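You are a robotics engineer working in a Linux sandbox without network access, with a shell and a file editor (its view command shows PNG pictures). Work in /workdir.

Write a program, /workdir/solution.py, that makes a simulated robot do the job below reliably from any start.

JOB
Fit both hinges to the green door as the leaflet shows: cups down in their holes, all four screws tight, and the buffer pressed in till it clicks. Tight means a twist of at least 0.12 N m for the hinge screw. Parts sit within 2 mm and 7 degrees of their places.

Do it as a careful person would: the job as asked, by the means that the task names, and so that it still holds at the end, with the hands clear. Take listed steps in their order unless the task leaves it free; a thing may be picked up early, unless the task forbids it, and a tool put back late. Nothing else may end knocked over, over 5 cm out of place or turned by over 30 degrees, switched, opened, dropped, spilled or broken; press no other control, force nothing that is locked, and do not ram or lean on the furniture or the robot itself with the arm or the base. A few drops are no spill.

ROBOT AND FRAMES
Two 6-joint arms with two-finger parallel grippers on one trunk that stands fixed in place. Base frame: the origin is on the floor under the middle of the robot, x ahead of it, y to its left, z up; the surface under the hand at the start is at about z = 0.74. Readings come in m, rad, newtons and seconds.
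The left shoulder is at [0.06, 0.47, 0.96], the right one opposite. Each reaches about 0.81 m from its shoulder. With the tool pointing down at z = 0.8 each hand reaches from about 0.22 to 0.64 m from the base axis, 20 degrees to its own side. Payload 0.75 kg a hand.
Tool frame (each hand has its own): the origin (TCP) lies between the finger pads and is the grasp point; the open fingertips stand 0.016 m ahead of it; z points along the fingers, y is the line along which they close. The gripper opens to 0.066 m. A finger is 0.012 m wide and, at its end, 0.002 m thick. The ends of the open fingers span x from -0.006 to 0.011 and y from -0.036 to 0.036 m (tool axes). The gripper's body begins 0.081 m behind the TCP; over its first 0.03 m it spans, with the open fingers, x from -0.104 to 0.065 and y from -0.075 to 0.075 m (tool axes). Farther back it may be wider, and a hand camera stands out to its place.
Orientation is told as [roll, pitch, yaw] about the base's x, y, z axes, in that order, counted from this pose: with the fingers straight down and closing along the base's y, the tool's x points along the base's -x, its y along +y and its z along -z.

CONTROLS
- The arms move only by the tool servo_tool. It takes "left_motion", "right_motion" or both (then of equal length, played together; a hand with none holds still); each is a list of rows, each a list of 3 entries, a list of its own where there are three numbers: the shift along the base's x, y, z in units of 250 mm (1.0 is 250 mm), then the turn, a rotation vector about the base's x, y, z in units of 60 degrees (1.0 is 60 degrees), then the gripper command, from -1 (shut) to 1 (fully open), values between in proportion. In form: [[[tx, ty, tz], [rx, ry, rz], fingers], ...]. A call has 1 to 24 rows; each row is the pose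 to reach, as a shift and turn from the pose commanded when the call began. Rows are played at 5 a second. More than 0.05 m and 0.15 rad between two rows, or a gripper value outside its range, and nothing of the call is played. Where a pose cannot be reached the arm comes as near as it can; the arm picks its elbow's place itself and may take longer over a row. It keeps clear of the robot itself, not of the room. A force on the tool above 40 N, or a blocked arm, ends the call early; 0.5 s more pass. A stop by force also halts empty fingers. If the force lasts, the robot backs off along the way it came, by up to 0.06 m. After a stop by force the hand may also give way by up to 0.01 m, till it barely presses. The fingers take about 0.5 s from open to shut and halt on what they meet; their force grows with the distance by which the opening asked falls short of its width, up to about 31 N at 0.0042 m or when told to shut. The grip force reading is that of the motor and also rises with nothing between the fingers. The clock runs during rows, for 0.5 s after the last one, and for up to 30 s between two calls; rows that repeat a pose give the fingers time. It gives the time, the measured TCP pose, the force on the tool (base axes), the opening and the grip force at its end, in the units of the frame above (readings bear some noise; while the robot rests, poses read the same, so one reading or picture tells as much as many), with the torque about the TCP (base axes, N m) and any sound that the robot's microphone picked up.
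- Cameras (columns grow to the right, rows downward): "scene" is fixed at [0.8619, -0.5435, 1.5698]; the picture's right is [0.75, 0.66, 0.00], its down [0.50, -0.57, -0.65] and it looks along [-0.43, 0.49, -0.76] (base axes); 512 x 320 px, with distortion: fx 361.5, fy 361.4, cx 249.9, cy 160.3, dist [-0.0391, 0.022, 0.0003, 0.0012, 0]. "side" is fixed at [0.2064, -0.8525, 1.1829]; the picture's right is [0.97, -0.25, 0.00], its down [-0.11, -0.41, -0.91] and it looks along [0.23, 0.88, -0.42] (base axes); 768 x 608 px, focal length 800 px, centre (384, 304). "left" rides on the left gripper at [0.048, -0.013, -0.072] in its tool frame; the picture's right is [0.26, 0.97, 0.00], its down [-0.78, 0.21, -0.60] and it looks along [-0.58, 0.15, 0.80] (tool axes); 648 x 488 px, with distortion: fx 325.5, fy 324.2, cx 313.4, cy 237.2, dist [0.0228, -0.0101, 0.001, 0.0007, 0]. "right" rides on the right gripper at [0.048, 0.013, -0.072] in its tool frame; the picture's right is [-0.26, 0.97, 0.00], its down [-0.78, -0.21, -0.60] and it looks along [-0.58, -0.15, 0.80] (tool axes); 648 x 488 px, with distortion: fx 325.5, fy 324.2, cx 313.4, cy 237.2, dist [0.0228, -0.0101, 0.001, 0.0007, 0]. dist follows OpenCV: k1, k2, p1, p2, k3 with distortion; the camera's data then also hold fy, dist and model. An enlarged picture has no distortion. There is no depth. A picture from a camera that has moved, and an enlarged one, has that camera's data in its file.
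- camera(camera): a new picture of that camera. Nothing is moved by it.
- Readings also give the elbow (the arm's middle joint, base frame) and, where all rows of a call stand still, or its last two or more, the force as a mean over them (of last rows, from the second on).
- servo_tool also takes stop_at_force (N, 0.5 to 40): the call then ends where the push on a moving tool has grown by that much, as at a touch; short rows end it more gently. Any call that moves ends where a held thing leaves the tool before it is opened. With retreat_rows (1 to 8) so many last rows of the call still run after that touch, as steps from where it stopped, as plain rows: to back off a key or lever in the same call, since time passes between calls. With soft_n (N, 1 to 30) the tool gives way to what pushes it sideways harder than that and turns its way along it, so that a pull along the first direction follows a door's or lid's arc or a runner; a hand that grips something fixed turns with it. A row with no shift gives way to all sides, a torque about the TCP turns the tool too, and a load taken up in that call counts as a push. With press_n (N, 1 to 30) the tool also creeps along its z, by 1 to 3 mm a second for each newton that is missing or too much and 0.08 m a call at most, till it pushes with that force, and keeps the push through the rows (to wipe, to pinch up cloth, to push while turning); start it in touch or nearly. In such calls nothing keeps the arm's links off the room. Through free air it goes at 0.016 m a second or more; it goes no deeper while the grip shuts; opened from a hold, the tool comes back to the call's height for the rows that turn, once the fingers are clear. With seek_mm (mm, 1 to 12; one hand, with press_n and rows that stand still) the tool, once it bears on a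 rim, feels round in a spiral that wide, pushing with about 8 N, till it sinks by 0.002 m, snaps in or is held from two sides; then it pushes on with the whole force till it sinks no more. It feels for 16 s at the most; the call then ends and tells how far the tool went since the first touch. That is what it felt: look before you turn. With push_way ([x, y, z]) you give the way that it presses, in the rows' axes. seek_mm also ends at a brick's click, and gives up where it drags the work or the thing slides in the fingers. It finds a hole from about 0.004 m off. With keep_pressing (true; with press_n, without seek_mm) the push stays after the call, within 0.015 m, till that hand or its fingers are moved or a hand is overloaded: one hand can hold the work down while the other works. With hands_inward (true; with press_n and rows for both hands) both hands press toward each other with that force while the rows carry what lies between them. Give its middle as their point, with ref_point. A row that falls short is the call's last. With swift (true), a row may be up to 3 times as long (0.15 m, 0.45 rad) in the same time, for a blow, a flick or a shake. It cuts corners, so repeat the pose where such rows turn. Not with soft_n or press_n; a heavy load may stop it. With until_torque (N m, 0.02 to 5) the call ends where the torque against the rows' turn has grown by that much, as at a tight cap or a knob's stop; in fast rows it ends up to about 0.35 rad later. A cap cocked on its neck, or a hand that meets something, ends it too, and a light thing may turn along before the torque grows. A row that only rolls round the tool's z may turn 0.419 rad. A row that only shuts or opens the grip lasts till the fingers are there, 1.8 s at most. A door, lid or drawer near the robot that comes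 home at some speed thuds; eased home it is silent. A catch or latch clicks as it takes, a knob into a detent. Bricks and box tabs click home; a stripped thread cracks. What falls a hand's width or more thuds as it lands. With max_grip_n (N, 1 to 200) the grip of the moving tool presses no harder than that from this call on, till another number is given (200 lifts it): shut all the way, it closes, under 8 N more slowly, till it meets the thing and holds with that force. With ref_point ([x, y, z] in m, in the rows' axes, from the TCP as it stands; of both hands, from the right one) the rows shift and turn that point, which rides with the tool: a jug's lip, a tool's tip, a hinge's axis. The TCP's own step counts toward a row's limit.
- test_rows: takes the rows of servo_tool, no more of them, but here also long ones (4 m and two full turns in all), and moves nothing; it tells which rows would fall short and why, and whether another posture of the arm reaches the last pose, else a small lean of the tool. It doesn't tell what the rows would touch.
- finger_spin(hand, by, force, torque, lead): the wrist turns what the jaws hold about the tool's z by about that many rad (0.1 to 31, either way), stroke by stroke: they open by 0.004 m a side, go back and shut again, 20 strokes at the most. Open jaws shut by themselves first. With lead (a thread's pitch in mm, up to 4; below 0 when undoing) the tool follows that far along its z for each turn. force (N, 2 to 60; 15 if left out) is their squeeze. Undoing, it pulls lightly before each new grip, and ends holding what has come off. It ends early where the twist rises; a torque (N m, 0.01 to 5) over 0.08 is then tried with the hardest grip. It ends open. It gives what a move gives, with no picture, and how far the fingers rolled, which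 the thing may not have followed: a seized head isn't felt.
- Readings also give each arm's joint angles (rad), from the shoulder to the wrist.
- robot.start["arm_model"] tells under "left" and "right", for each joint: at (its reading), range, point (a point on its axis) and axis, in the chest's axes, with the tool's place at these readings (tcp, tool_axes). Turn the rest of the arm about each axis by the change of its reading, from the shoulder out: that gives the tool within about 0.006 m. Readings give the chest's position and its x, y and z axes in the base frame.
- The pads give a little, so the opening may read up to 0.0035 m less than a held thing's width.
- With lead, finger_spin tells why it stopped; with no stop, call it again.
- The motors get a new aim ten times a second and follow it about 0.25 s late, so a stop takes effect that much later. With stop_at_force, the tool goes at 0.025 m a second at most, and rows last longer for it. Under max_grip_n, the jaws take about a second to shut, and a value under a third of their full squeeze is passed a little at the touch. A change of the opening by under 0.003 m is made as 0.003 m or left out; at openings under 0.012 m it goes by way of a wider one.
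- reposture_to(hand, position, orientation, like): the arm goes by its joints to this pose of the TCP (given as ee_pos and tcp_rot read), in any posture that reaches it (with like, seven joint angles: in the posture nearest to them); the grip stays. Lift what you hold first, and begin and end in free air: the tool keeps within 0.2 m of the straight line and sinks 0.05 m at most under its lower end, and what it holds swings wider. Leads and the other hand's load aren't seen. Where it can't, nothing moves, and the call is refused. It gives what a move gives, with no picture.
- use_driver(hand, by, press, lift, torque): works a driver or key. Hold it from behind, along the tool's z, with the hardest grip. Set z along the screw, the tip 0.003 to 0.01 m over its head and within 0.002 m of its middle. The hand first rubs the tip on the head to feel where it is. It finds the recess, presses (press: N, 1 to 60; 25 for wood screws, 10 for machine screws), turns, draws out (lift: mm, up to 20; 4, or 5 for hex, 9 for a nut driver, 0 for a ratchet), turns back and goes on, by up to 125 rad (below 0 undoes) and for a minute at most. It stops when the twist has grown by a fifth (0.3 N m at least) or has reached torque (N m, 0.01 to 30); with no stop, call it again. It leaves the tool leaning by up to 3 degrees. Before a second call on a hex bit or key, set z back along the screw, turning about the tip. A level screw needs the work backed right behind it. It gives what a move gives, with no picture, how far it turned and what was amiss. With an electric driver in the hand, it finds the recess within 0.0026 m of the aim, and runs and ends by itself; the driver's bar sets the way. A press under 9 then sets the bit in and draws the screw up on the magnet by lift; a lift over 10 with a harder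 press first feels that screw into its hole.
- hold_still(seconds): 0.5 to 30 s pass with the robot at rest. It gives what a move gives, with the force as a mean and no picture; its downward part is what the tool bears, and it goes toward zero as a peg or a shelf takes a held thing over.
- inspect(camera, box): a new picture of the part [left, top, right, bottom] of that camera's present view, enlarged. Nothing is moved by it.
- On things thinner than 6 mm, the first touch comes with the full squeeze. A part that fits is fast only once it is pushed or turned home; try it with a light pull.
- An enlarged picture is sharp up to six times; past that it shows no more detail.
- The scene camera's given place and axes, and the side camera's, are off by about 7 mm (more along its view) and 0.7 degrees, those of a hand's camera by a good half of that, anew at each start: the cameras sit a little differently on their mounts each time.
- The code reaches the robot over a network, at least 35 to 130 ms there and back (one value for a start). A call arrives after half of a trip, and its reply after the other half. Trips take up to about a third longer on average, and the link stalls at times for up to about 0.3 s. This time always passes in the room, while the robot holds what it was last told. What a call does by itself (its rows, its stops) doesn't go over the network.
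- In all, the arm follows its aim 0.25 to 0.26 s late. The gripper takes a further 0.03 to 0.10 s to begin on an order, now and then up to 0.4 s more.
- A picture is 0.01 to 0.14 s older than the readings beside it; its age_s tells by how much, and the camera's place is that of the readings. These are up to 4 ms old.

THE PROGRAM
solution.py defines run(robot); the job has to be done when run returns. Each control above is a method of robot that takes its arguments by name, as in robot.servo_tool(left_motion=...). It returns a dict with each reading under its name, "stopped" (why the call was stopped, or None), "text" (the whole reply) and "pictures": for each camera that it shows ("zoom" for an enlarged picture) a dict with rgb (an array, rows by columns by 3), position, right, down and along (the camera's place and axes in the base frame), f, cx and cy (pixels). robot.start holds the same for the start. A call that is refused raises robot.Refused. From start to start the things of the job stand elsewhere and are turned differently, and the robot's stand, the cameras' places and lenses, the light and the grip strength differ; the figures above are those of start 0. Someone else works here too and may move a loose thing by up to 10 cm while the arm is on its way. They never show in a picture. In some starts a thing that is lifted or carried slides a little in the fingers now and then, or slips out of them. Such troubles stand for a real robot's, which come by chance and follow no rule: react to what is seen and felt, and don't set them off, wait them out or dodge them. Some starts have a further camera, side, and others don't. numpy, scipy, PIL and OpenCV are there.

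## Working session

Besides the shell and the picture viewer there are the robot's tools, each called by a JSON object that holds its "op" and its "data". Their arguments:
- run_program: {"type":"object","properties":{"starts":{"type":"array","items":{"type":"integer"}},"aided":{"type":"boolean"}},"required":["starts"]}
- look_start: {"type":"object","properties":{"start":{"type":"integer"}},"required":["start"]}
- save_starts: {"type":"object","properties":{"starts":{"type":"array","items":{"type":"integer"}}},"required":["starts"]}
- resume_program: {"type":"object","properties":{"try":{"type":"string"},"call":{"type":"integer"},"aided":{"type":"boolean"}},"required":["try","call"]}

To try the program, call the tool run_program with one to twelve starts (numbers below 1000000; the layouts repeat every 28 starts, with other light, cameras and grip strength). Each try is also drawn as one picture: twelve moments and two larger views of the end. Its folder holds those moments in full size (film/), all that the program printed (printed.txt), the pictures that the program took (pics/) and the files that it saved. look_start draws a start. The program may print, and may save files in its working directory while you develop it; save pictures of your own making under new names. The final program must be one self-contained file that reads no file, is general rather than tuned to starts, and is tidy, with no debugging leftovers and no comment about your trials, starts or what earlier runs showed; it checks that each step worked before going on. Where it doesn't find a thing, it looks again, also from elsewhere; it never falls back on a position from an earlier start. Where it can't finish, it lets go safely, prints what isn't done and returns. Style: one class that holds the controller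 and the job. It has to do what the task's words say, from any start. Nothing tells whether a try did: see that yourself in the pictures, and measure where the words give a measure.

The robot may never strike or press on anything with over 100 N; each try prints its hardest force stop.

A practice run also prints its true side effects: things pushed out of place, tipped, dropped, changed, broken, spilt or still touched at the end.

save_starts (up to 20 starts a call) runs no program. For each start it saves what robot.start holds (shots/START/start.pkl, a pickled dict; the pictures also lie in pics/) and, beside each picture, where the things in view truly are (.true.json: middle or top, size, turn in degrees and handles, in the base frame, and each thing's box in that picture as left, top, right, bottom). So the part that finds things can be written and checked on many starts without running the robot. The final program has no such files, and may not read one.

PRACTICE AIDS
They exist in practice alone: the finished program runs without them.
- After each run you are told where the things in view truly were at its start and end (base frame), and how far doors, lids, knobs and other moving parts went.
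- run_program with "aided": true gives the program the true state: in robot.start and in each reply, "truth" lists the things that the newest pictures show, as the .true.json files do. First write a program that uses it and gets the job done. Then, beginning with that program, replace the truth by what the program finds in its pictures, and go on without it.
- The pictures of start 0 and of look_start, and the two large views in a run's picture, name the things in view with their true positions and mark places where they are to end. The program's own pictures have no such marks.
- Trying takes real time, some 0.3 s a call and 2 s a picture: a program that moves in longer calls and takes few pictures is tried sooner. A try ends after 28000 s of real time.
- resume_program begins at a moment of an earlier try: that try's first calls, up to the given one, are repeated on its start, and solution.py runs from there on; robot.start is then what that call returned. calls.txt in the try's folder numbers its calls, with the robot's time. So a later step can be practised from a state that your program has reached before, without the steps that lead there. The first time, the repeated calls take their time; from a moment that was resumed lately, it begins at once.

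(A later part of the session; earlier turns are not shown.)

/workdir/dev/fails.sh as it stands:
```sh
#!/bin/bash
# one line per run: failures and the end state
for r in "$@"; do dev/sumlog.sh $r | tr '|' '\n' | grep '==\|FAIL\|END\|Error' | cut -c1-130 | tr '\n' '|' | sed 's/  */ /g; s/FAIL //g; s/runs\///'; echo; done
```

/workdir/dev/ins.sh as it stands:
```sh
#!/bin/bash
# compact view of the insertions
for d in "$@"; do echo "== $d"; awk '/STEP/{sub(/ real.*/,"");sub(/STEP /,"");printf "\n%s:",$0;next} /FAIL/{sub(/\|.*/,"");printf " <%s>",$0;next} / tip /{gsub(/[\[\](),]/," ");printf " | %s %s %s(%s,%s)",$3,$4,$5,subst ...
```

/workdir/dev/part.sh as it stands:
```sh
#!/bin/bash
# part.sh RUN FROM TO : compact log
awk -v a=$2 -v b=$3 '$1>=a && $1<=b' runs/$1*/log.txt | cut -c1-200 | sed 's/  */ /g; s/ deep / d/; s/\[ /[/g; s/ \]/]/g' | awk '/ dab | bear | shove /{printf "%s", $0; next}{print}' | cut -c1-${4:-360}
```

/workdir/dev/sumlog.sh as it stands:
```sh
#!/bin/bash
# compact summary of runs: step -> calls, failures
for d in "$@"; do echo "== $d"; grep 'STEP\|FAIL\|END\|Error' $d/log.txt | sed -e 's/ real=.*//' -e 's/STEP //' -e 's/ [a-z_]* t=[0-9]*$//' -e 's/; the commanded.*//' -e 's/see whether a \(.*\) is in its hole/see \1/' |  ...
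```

{"op": "run_program", "data": {"starts": [58,64,76,81], "aided": true}}

```text
start 58: the program ran to its end; ended at 1544 s after 699 calls; force stops 0; side effects: none; picture: runs/056_start58/film.png
truly, at the start (base frame, m): concealed hinge middle [0.453, 0.541, 0.783], turned -102.0 degrees; concealed hinge middle [0.668, 0.38, 0.783], turned 52.0 degrees; hinge screw middle [0.357, -0.119, 0.744], turned 70.0 degrees; hinge screw middle [0.35, 0.055, 0.744], turned -74.0 degrees; hinge screw middle [0.418, -0.283, 0.744], turned -140.0 degrees; hinge screw middle [0.351, -0.198, 0.744], turned 66.0 degrees; door buffer middle [0.465, -0.297, 0.748], turned -140.0 degrees; screw block middle [0.445, -0.2, 0.749], turned -90.0 degrees; electric cross screwdriver middle [0.625, -0.215, 0.899], turned -95.0 degrees; wall unit door middle [0.505, 0.1, 0.749], turned -90.0 degrees; way bar (green end pushed in: it drives in; red: o middle [0.62, -0.214, 0.848], slid to 0.005 (shut -0.005, open 0.005); cross screwdriver middle [0.618, -0.298, 0.841], turned -95.0 degrees; electric cross screwdriver shaft middle [0.626, -0.215, 0.795], turned to -0.0 degrees (shut 0.0, open 360.0); tool block middle [0.622, -0.257, 0.775], turned -95.0 degrees; hinge block middle [0.515, 0.41, 0.749], turned -90.0 degrees
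truly, at the end (base frame, m): concealed hinge middle [0.61, 0.184, 0.789], turned -90.0 degrees; concealed hinge middle [0.616, -0.046, 0.789], turned -88.0 degrees; hinge screw middle [0.604, -0.071, 0.755], turned 88.0 degrees; hinge screw middle [0.598, 0.159, 0.755], turned 150.0 degrees; hinge screw middle [0.603, -0.023, 0.755], turned 121.0 degrees; hinge screw middle [0.597, 0.207, 0.755], turned 16.0 degrees; door buffer middle [0.397, 0.063, 0.758], turned -98.0 degrees; hinge block middle [0.515, 0.41, 0.749], turned -90.0 degrees
truly, parts that move: way bar (green end pushed in: it drives in; red: o slides from -5 (shut) to 5 (open) mm: 5 at the start, 5 to 5 on the way, 5 at the end; electric cross screwdriver shaft turns from 0 (shut) to 360 (open) degrees: -0 at the start, -7820.9 to 0.5 on the way, -7820.1 at the end

start 64: the program ran to its end; ended at 1559 s after 726 calls; force stops 0; side effects: none; picture: runs/056_start64/film.png
truly, at the start (base frame, m): concealed hinge middle [0.474, 0.224, 0.783], turned 53.0 degrees; concealed hinge middle [0.647, 0.386, 0.783], turned -152.0 degrees; hinge screw middle [0.448, -0.109, 0.744], turned -135.0 degrees; hinge screw middle [0.494, -0.429, 0.744], turned -166.0 degrees; hinge screw middle [0.425, -0.01, 0.744], turned -173.0 degrees; hinge screw middle [0.581, -0.467, 0.744], turned -34.0 degrees; door buffer middle [0.633, -0.388, 0.748], turned 48.0 degrees; wall unit door middle [0.605, -0.05, 0.749], turned -90.0 degrees; hinge block middle [0.615, 0.26, 0.749], turned -90.0 degrees; screw block middle [0.545, -0.35, 0.749], turned -90.0 degrees
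truly, at the end (base frame, m): concealed hinge middle [0.711, -0.155, 0.789], turned -94.0 degrees; concealed hinge middle [0.727, 0.074, 0.789], turned -94.0 degrees; hinge screw middle [0.697, -0.178, 0.755], turned 107.0 degrees; hinge screw middle [0.716, 0.099, 0.755], turned 7.0 degrees; hinge screw middle [0.713, 0.052, 0.755], turned 44.0 degrees; hinge screw middle [0.701, -0.13, 0.755], turned 53.0 degrees; door buffer middle [0.504, -0.025, 0.758], turned -171.0 degrees; screw block middle [0.545, -0.35, 0.749], turned -90.0 degrees
truly, parts that move: way bar (green end pushed in: it drives in; red: o slides from -5 (shut) to 5 (open) mm: 5 at the start, 5 to 5 on the way, 5 at the end; electric cross screwdriver shaft turns from 0 (shut) to 360 (open) degrees: -0 at the start, -7825.9 to 0.1 on the way, -7825.5 at the end

start 76: the program ran to its end; ended at 1440 s after 678 calls; force stops 0; side effects: none; picture: runs/056_start76/film.png
truly, at the start (base frame, m): concealed hinge middle [0.397, 0.18, 0.789], turned -94.0 degrees; concealed hinge middle [0.414, 0.33, 0.783], turned 93.0 degrees; hinge screw middle [0.344, -0.247, 0.744], turned -159.0 degrees; hinge screw middle [0.487, -0.56, 0.744], turned 161.0 degrees; hinge screw middle [0.605, -0.425, 0.744], turned -85.0 degrees; hinge screw middle [0.581, -0.387, 0.744], turned -64.0 degrees; door buffer middle [0.526, -0.411, 0.748], turned -6.0 degrees; screw block middle [0.445, -0.4, 0.749], turned -90.0 degrees; wall unit door middle [0.505, -0.1, 0.749], turned -90.0 degrees; hinge block middle [0.444, 0.177, 0.749], turned -94.0 degrees; electric cross screwdriver middle [0.708, -0.381, 0.899], turned -88.0 degrees; way bar (green end pushed in: it drives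 in; red: o middle [0.704, -0.382, 0.848], slid to 0.005 (shut -0.005, open 0.005); cross screwdriver middle [0.712, -0.465, 0.841], turned -88.0 degrees; electric cross screwdriver shaft middle [0.709, -0.381, 0.795], turned to -0.0 degrees (shut 0.0, open 360.0)
truly, at the end (base frame, m): concealed hinge middle [0.613, -0.25, 0.789], turned -86.0 degrees; concealed hinge middle [0.607, -0.02, 0.789], turned -88.0 degrees; hinge screw middle [0.595, -0.044, 0.755], turned 56.0 degrees; hinge screw middle [0.6, -0.226, 0.755], turned 18.0 degrees; hinge screw middle [0.594, 0.004, 0.755], turned 30.0 degrees; hinge screw middle [0.602, -0.274, 0.755], turned 137.0 degrees; door buffer middle [0.395, -0.141, 0.758], turned -45.0 degrees; screw block middle [0.441, -0.4, 0.749], turned -91.0 degrees
truly, parts that move: way bar (green end pushed in: it drives in; red: o slides from -5 (shut) to 5 (open) mm: 5 at the start, 5 to 5 on the way, 5 at the end; electric cross screwdriver shaft turns from 0 (shut) to 360 (open) degrees: -0 at the start, -11693.5 to 0.5 on the way, -11693.5 at the end

start 81: the program ran to its end; ended at 1210 s after 516 calls; force stops 0; side effects: none; picture: runs/056_start81/film.png
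truly, at the start (base frame, m): concealed hinge middle [0.627, 0.333, 0.783], turned 21.0 degrees; concealed hinge middle [0.697, 0.192, 0.783], turned 60.0 degrees; hinge screw middle [0.601, -0.469, 0.744], turned 30.0 degrees; hinge screw middle [0.643, -0.358, 0.744], turned -99.0 degrees; hinge screw middle [0.542, -0.542, 0.744], turned 143.0 degrees; hinge screw middle [0.586, -0.418, 0.744], turned -118.0 degrees; door buffer middle [0.399, -0.331, 0.748], turned -159.0 degrees
truly, at the end (base frame, m): concealed hinge middle [0.618, 0.07, 0.789], turned -88.0 degrees; concealed hinge middle [0.625, -0.16, 0.789], turned -88.0 degrees; hinge screw middle [0.604, 0.094, 0.766], turned 155.0 degrees; hinge screw middle [0.606, 0.046, 0.766], turned 156.0 degrees; hinge screw middle [0.657, -0.108, 0.744], turned -135.0 degrees; hinge screw middle [0.614, -0.184, 0.766], turned 48.0 degrees; door buffer middle [0.399, -0.331, 0.748], turned -159.0 degrees; screw block middle [0.495, -0.4, 0.749], turned -90.0 degrees
truly, parts that move: way bar (green end pushed in: it drives in; red: o slides from -5 (shut) to 5 (open) mm: 5 at the start, 5 to 5 on the way, 5 at the end; electric cross screwdriver shaft turns from 0 (shut) to 360 (open) degrees: -0 at the start, -0 to -0 on the way, -0 at the end
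not done: set screw 2
not done: tighten screw 1
not done: tighten screw 2
not done: tighten screw 3
not done: tighten screw 4
not done: set the buffer
not done: press the buffer in
not done: shift the door back
```

```bash
cd /workdir; sed -i 's/cut -c1-130/cut -c1-200/' dev/fails.sh; dev/fails.sh runs/056*; dev/ins.sh runs/056_start81 | cut -c1-900; grep -h "STEP.*door" runs/056*/log.txt
```

```text
== 056_start58|288 the screw does not find its hole |END [] 699 calls real 1571 1543.7 cpu 199 rss 572|
== 056_start64|END [] 726 calls real 1541 1558.5 cpu 168 rss 584|
== 056_start76|369 the screw does not find its hole |478 the screw has not gone down |587 no grip brings the buffer to its place |591 no grip brings the buffer to its place |END [] 678 calls real 1552 1439.6 cpu 208 rss 577|
== 056_start81|362 the screw left the fingers |493 the screw left the fingers |504 no grip brings the screw to its place |507 no grip brings the screw to its place |510 no grip brings the screw to its place |513 no grip brings the screw to its place |END ['set screw 2', 'tighten screw 1', 'tighten screw 2', 'tighten screw 3', 'tighten screw 4', 'set the buffer', 'press the buffer in', 'shift the door back'] 516 calls |
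== runs/056_start81

  0 find the parts and the tools g t=0:
 78 draw the door within reach draw_door_near t=253:
108 draw the door within reach draw_door_near t=316:
133 draw the door within reach draw_door_near t=371:
157 fit hinge 1 fit_hinge t=424: R gr0.71 on
212 fit hinge 2 fit_hinge t=540: gl0. gl0.82 on
269 set screw 3 stand t=670: R gl0.6 gl0.6 | -14.4 -1.4 0.(67,2) | 0.8 0. 5.9(72,2) | -1.2 0.4 -0.3(66,0) stands=True
346 set screw 1 stand t=829: R <362 FAIL the screw left the fingers >
363 set screw 1 stand t=871: gr0.53 | -15.4 0.8 0.(67,1) | -1.2 0.3 2.(68,1) | 2.6 -0.6 1.9(68,1) | 2.1 0.3 -1.6(66,0) stands=True
401 set screw 4 stand t=949: R gl0.6 | -13.3 -2.8 -0.(67,2) | 0.9 1. 5.9(72,2) | 2. -1.5 -0.8(66,0) stands=True
468 set screw 2 stand t=1102: gr0.6 | -11.9 0.5 -0.(67,5) | 0.4 -0.1 4.(7,5) <493 FAIL the screw left the fingers >
494 see whether a screw is in its hole look_again t=1164: stands=False stands=False
500 set screw 2 stand t=1173: <504 FAIL no grip brings the screw to its place >
505 set screw 2 stand t=1187: <507 FAIL no grip brings the screw to its place >
508 set screw 2 stand t=1194: <510 FAIL no grip brings the screw to its place >
511 set screw 2 stand t=1198: <513 FAIL no grip brings the screw to its place >
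514 set screw 2 park t=1204:
514 set screw 2 park t=1204:
 71 STEP draw the door within reach draw_door_near t=246 real=223
677 STEP shift the door back push_door_back t=1492 real=1526
 78 STEP draw the door within reach draw_door_near t=255 real=226
180 STEP draw the door within reach draw_door_near t=453 real=380
697 STEP shift the door back push_door_back t=1492 real=1479
 71 STEP draw the door within reach draw_door_near t=232 real=210
656 STEP shift the door back push_door_back t=1390 real=1506
 78 STEP draw the door within reach draw_door_near t=253 real=225
108 STEP draw the door within reach draw_door_near t=316 real=271
133 STEP draw the door within reach draw_door_near t=371 real=307
```

```bash
cd /workdir && dev/part.sh 056_start81 468 505 420; echo; dev/ins.sh runs/056_start58 runs/056_start76 runs/056_start64| grep "set screw\|set the buffer" | cut -c1-900; grep -h "refine screw" runs/056*/log.txt | awk '{print $7"/"$9}' | tr '\n' ' '
```

```text
468 door True 0.65 [515.1 -55.9] 3.05 hinge 0.0 [2.0, 2.0] pic 94
468 stands True 0.92 [-1. -1.] [-0.1 0.4 -0.3] ([0.605, 0.093, 0.766], 0) pic 94
468 STEP set screw 2 stand t=1102 real=1030
468 grip screw right fine z [0.6 0. -0.8] x [-0.8 0. -0.6] q [-0.5 1. 1.1 0.6 1.5 0.9]
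473 refine screw True 0.59 moved 2 axis 0 spin 0 pic 95
475 dab [1. -0.3 0.3] d0 476 dab [-0.3 0. -0.2] d0 477 dab [-0.5 -0.4 -1.6] d0.002 478 shut w 9.5
480 hold True 0.63 w 9.5 [1.3 -3. -1.5] [1.4 -0.2 -1.1] pic 96
483 hold True 0.69 w 9.5 [0.8 -4.9 -1.6] [1.4 -0.3 -0.9] pic 97
485 door True 0.64 [512.8 -51.1] 1.67 hinge 1.4 [3.0, 2.0] pic 98
487 dab [0.4 -0.3 0.2] d0 488 dab [2.3 3. 3.] d0.003 489 hold True 0.63 w 9.5 [0.7 -5.5 -1.6] [1.5 -0.4 -0.8] pic 99
489 door True 0.61 [510.5 -49.1] 1.67 hinge 1.5 [3.0, 2.0] pic 99
489 tip [-11.9 0.5 -0.] ([0.601, -0.134, 0.767], 5)
490 dab [-2.8 -0.5 0.7] d0 491 dab [1. -1.2 -0.] d0 492 hold True 0.63 w 9.5 [0.7 -5.9 -1.7] [1.4 -0.4 -0.9] pic 100
492 door True 0.58 [511.2 -50.3] 1.67 hinge 1.8 [3.0, 2.0] pic 100
492 tip [0.4 -0.1 4.] ([0.614, -0.136, 0.77], 5)
493 FAIL the screw left the fingers | ('stopped in row 8 (right hand): the held thing left the tool; the commanded pose is now the measured one', 0.0658, 0.0)
494 STEP see whether a screw is in its hole look_again t=1164 real=1092
496 take_aim False
498 door True 0.65 [512.4 -50.5] 1.63 hinge 1.6 [2.0, 2.0] pic 101
498 stands False 0.00 [0. -0.] [-0. -0. -0.] ([0.614, -0.184, 0.766], 0) pic 101
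500 door True 0.66 [512.4 -51.1] 1.71 hinge 1.4 [2.0, 2.0] pic 102
500 stands False 0.03 [-0. -0.1] [-0. 0. -0.] ([0.614, -0.184, 0.766], 0) pic 102
500 STEP set screw 2 stand t=1173 real=1105
502 examine screw [613. -138. 761.] False 0.29
504 examine screw [655. -105. 743.] True 0.74
504 FAIL no grip brings the screw to its place | 
505 STEP set screw 2 stand t=1187 real=1119

236 set screw 3 stand t=578: gl0.53 | -14. 1.7 -0.(67,4) | 1. 2.8 3.8(7,3) | 2.2 -2.4 1.4(69,4) | 0.7 2.3 1.6(69,5) | 2.6 -1.6 1.7(69,5) | 1.1 0.6 2.(69,6) on | 5. -1.4 3.2(71,27) <288 FAIL the screw does not find its hole >
289 set screw 3 stand t=696: gl0.67 | -15.3 -2.3 0.(67,6) | -0.1 -1. 2.9(69,6) | 1.6 -0. 0.2(67,2) sh | 1.9 0.8 -0.8(66,0) stands=True
322 set screw 1 stand t=767: gr0.73 | -17.1 -0.9 -0.(67,2) | 0.4 -0.6 4.9(72,2) | -0.5 -0.9 -0.6(66,0) stands=True
353 set screw 4 stand t=840: R gl0.53 | -13.9 -1.6 -0.(67,2) | 0.5 -0. 3.8(71,1) | 3.4 -0.4 1.8(69,1) | 0.1 0.6 -0.5(66,0) stands=True
410 set screw 2 stand t=966: R gr0.6 | -16.8 2.1 -0.(67,1) | -0. -0.5 5.5(72,1) | 2.3 0.9 -0.8(66,0) stands=True
608 set the buffer stand t=1351: R gr0.71 | 19.3 2.3 0.(68,1) | 0.3 -1.5 2.5(71,1) | -0.6 -0.2 -3.1(65,2) stands=True
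206 set screw 3 stand t=506: gr0.53 | -15.9 1.6 0.(67,3) | -1.5 -0.9 4.1(71,2) | -1.4 0.2 1.3(68,4) on | -1. 0.5 1.2(68,5) | 1.7 0.9 -2.1(66,0) stands=True
238 set screw 1 stand t=576: gr0.79 | -15.6 -0.3 -0.(67,1) | -0.8 -0.7 4.1(71,0) | 0.3 -1.4 1.8(69,1) on | 0.6 1. 2.(68,7) | 0.6 0.9 -0.9(66,0) stands=True
270 set screw 4 stand t=641: R gl0.6 gl0.6 gl0.6 | -15. -2.6 0.(67,2) | -0.8 -1. 6.(72,1) R | 4. -3.7 2.7(69,4) | 1.6 0.2 5.3(71,16) <369 FAIL the screw does not find its hole >
370 set screw 4 stand t=836: gl0.6 | -16.3 -1.7 0.(67,0) | 0.6 -1.8 4.(7,1) | 0.7 -0.1 -0.7(66,0) stands=True
398 set screw 2 stand t=892: gr0.53 | -16.4 -1.7 0.(67,4) | -5.1 -1.4 2.4(69,4) | -1.1 0.8 -0.5(66,0) stands=True
587 set the buffer stand t=1245: <587 FAIL no grip brings the buffer to its place >
588 set the buffer stand t=1250: <591 FAIL no grip brings the buffer to its place >
592 set the buffer stand t=1262: R gr0.71 | 17.1 1.5 0.(68,1) | 1.3 -0.7 6.6(75,1) | -0.8 0.8 -4.1(64,0) stands=True
300 set screw 3 stand t=700: R gl0.6 | -16.2 -0.3 -0.(67,2) | 0.7 1.1 3.8(7,3) | 1.9 -1.2 -0.6(66,0) stands=True
351 set screw 1 stand t=803: gr0.6 | -16.1 2.7 -0.(67,3) | 1.7 -0. 8.5(75,2) | 0.4 0.2 -0.9(66,0) stands=True
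384 set screw 4 stand t=868: R gl0.6 | -14.9 -1.2 0.(67,0) | 2.9 -2.4 10.1(76,1) | 0.4 -1.2 0.1(67,5) stands=True
440 set screw 2 stand t=991: gr0.53 | -15.9 -0.9 0.(67,3) | -0.9 -5.1 2.1(69,4) | 4.1 0.6 2.(69,2) | -1.6 -1. 1.8(68,3) | -0.4 -0.3 -0.4(66,0) stands=True
630 set the buffer stand t=1362: R gr0.64 | 19.1 -0.4 0.(68,2) | -0.7 -1.2 4.6(73,2) | 0.1 0.6 -3.3(65,2) stands=True
2/1 4/14 2/0 1/1 1/1 0/0 1/1 5/1 1/1 2/1 2/0 0/0 1/1 1/0 1/0 1/1 1/1 1/0 1/0 1/1 2/0 1/0 0/1 1/1 2/1 1/0 1/0 1/0 2/1 2/0 2/1 2/0 2/1 1/1 1/0 1/1 0/0 3/0 1/0 2/1 2/1 2/1 1/0 2/0 1/0 1/1 3/1 2/1 3/4 3/1 2/1 2/0 
```

```bash
cd /workdir && ls && wc -l src/*.py && df -h . | tail -1 && free -m
```

```text
build.sh
dev
pics
runs
shots
solution.py
src
start0
tmp
tools_list.py
   271 src/a_geometry.py
   247 src/b_shapes.py
   281 src/c_vision.py
   260 src/d_motion.py
   458 src/e_look.py
   276 src/f_handle.py
   442 src/g_job.py
  2235 total
/dev/vda        252G  9.1G   73G  12% /
               total        used        free      shared  buff/cache   available
Mem:            3984         361        3515          13         355        3622
Swap:              0           0           0
```

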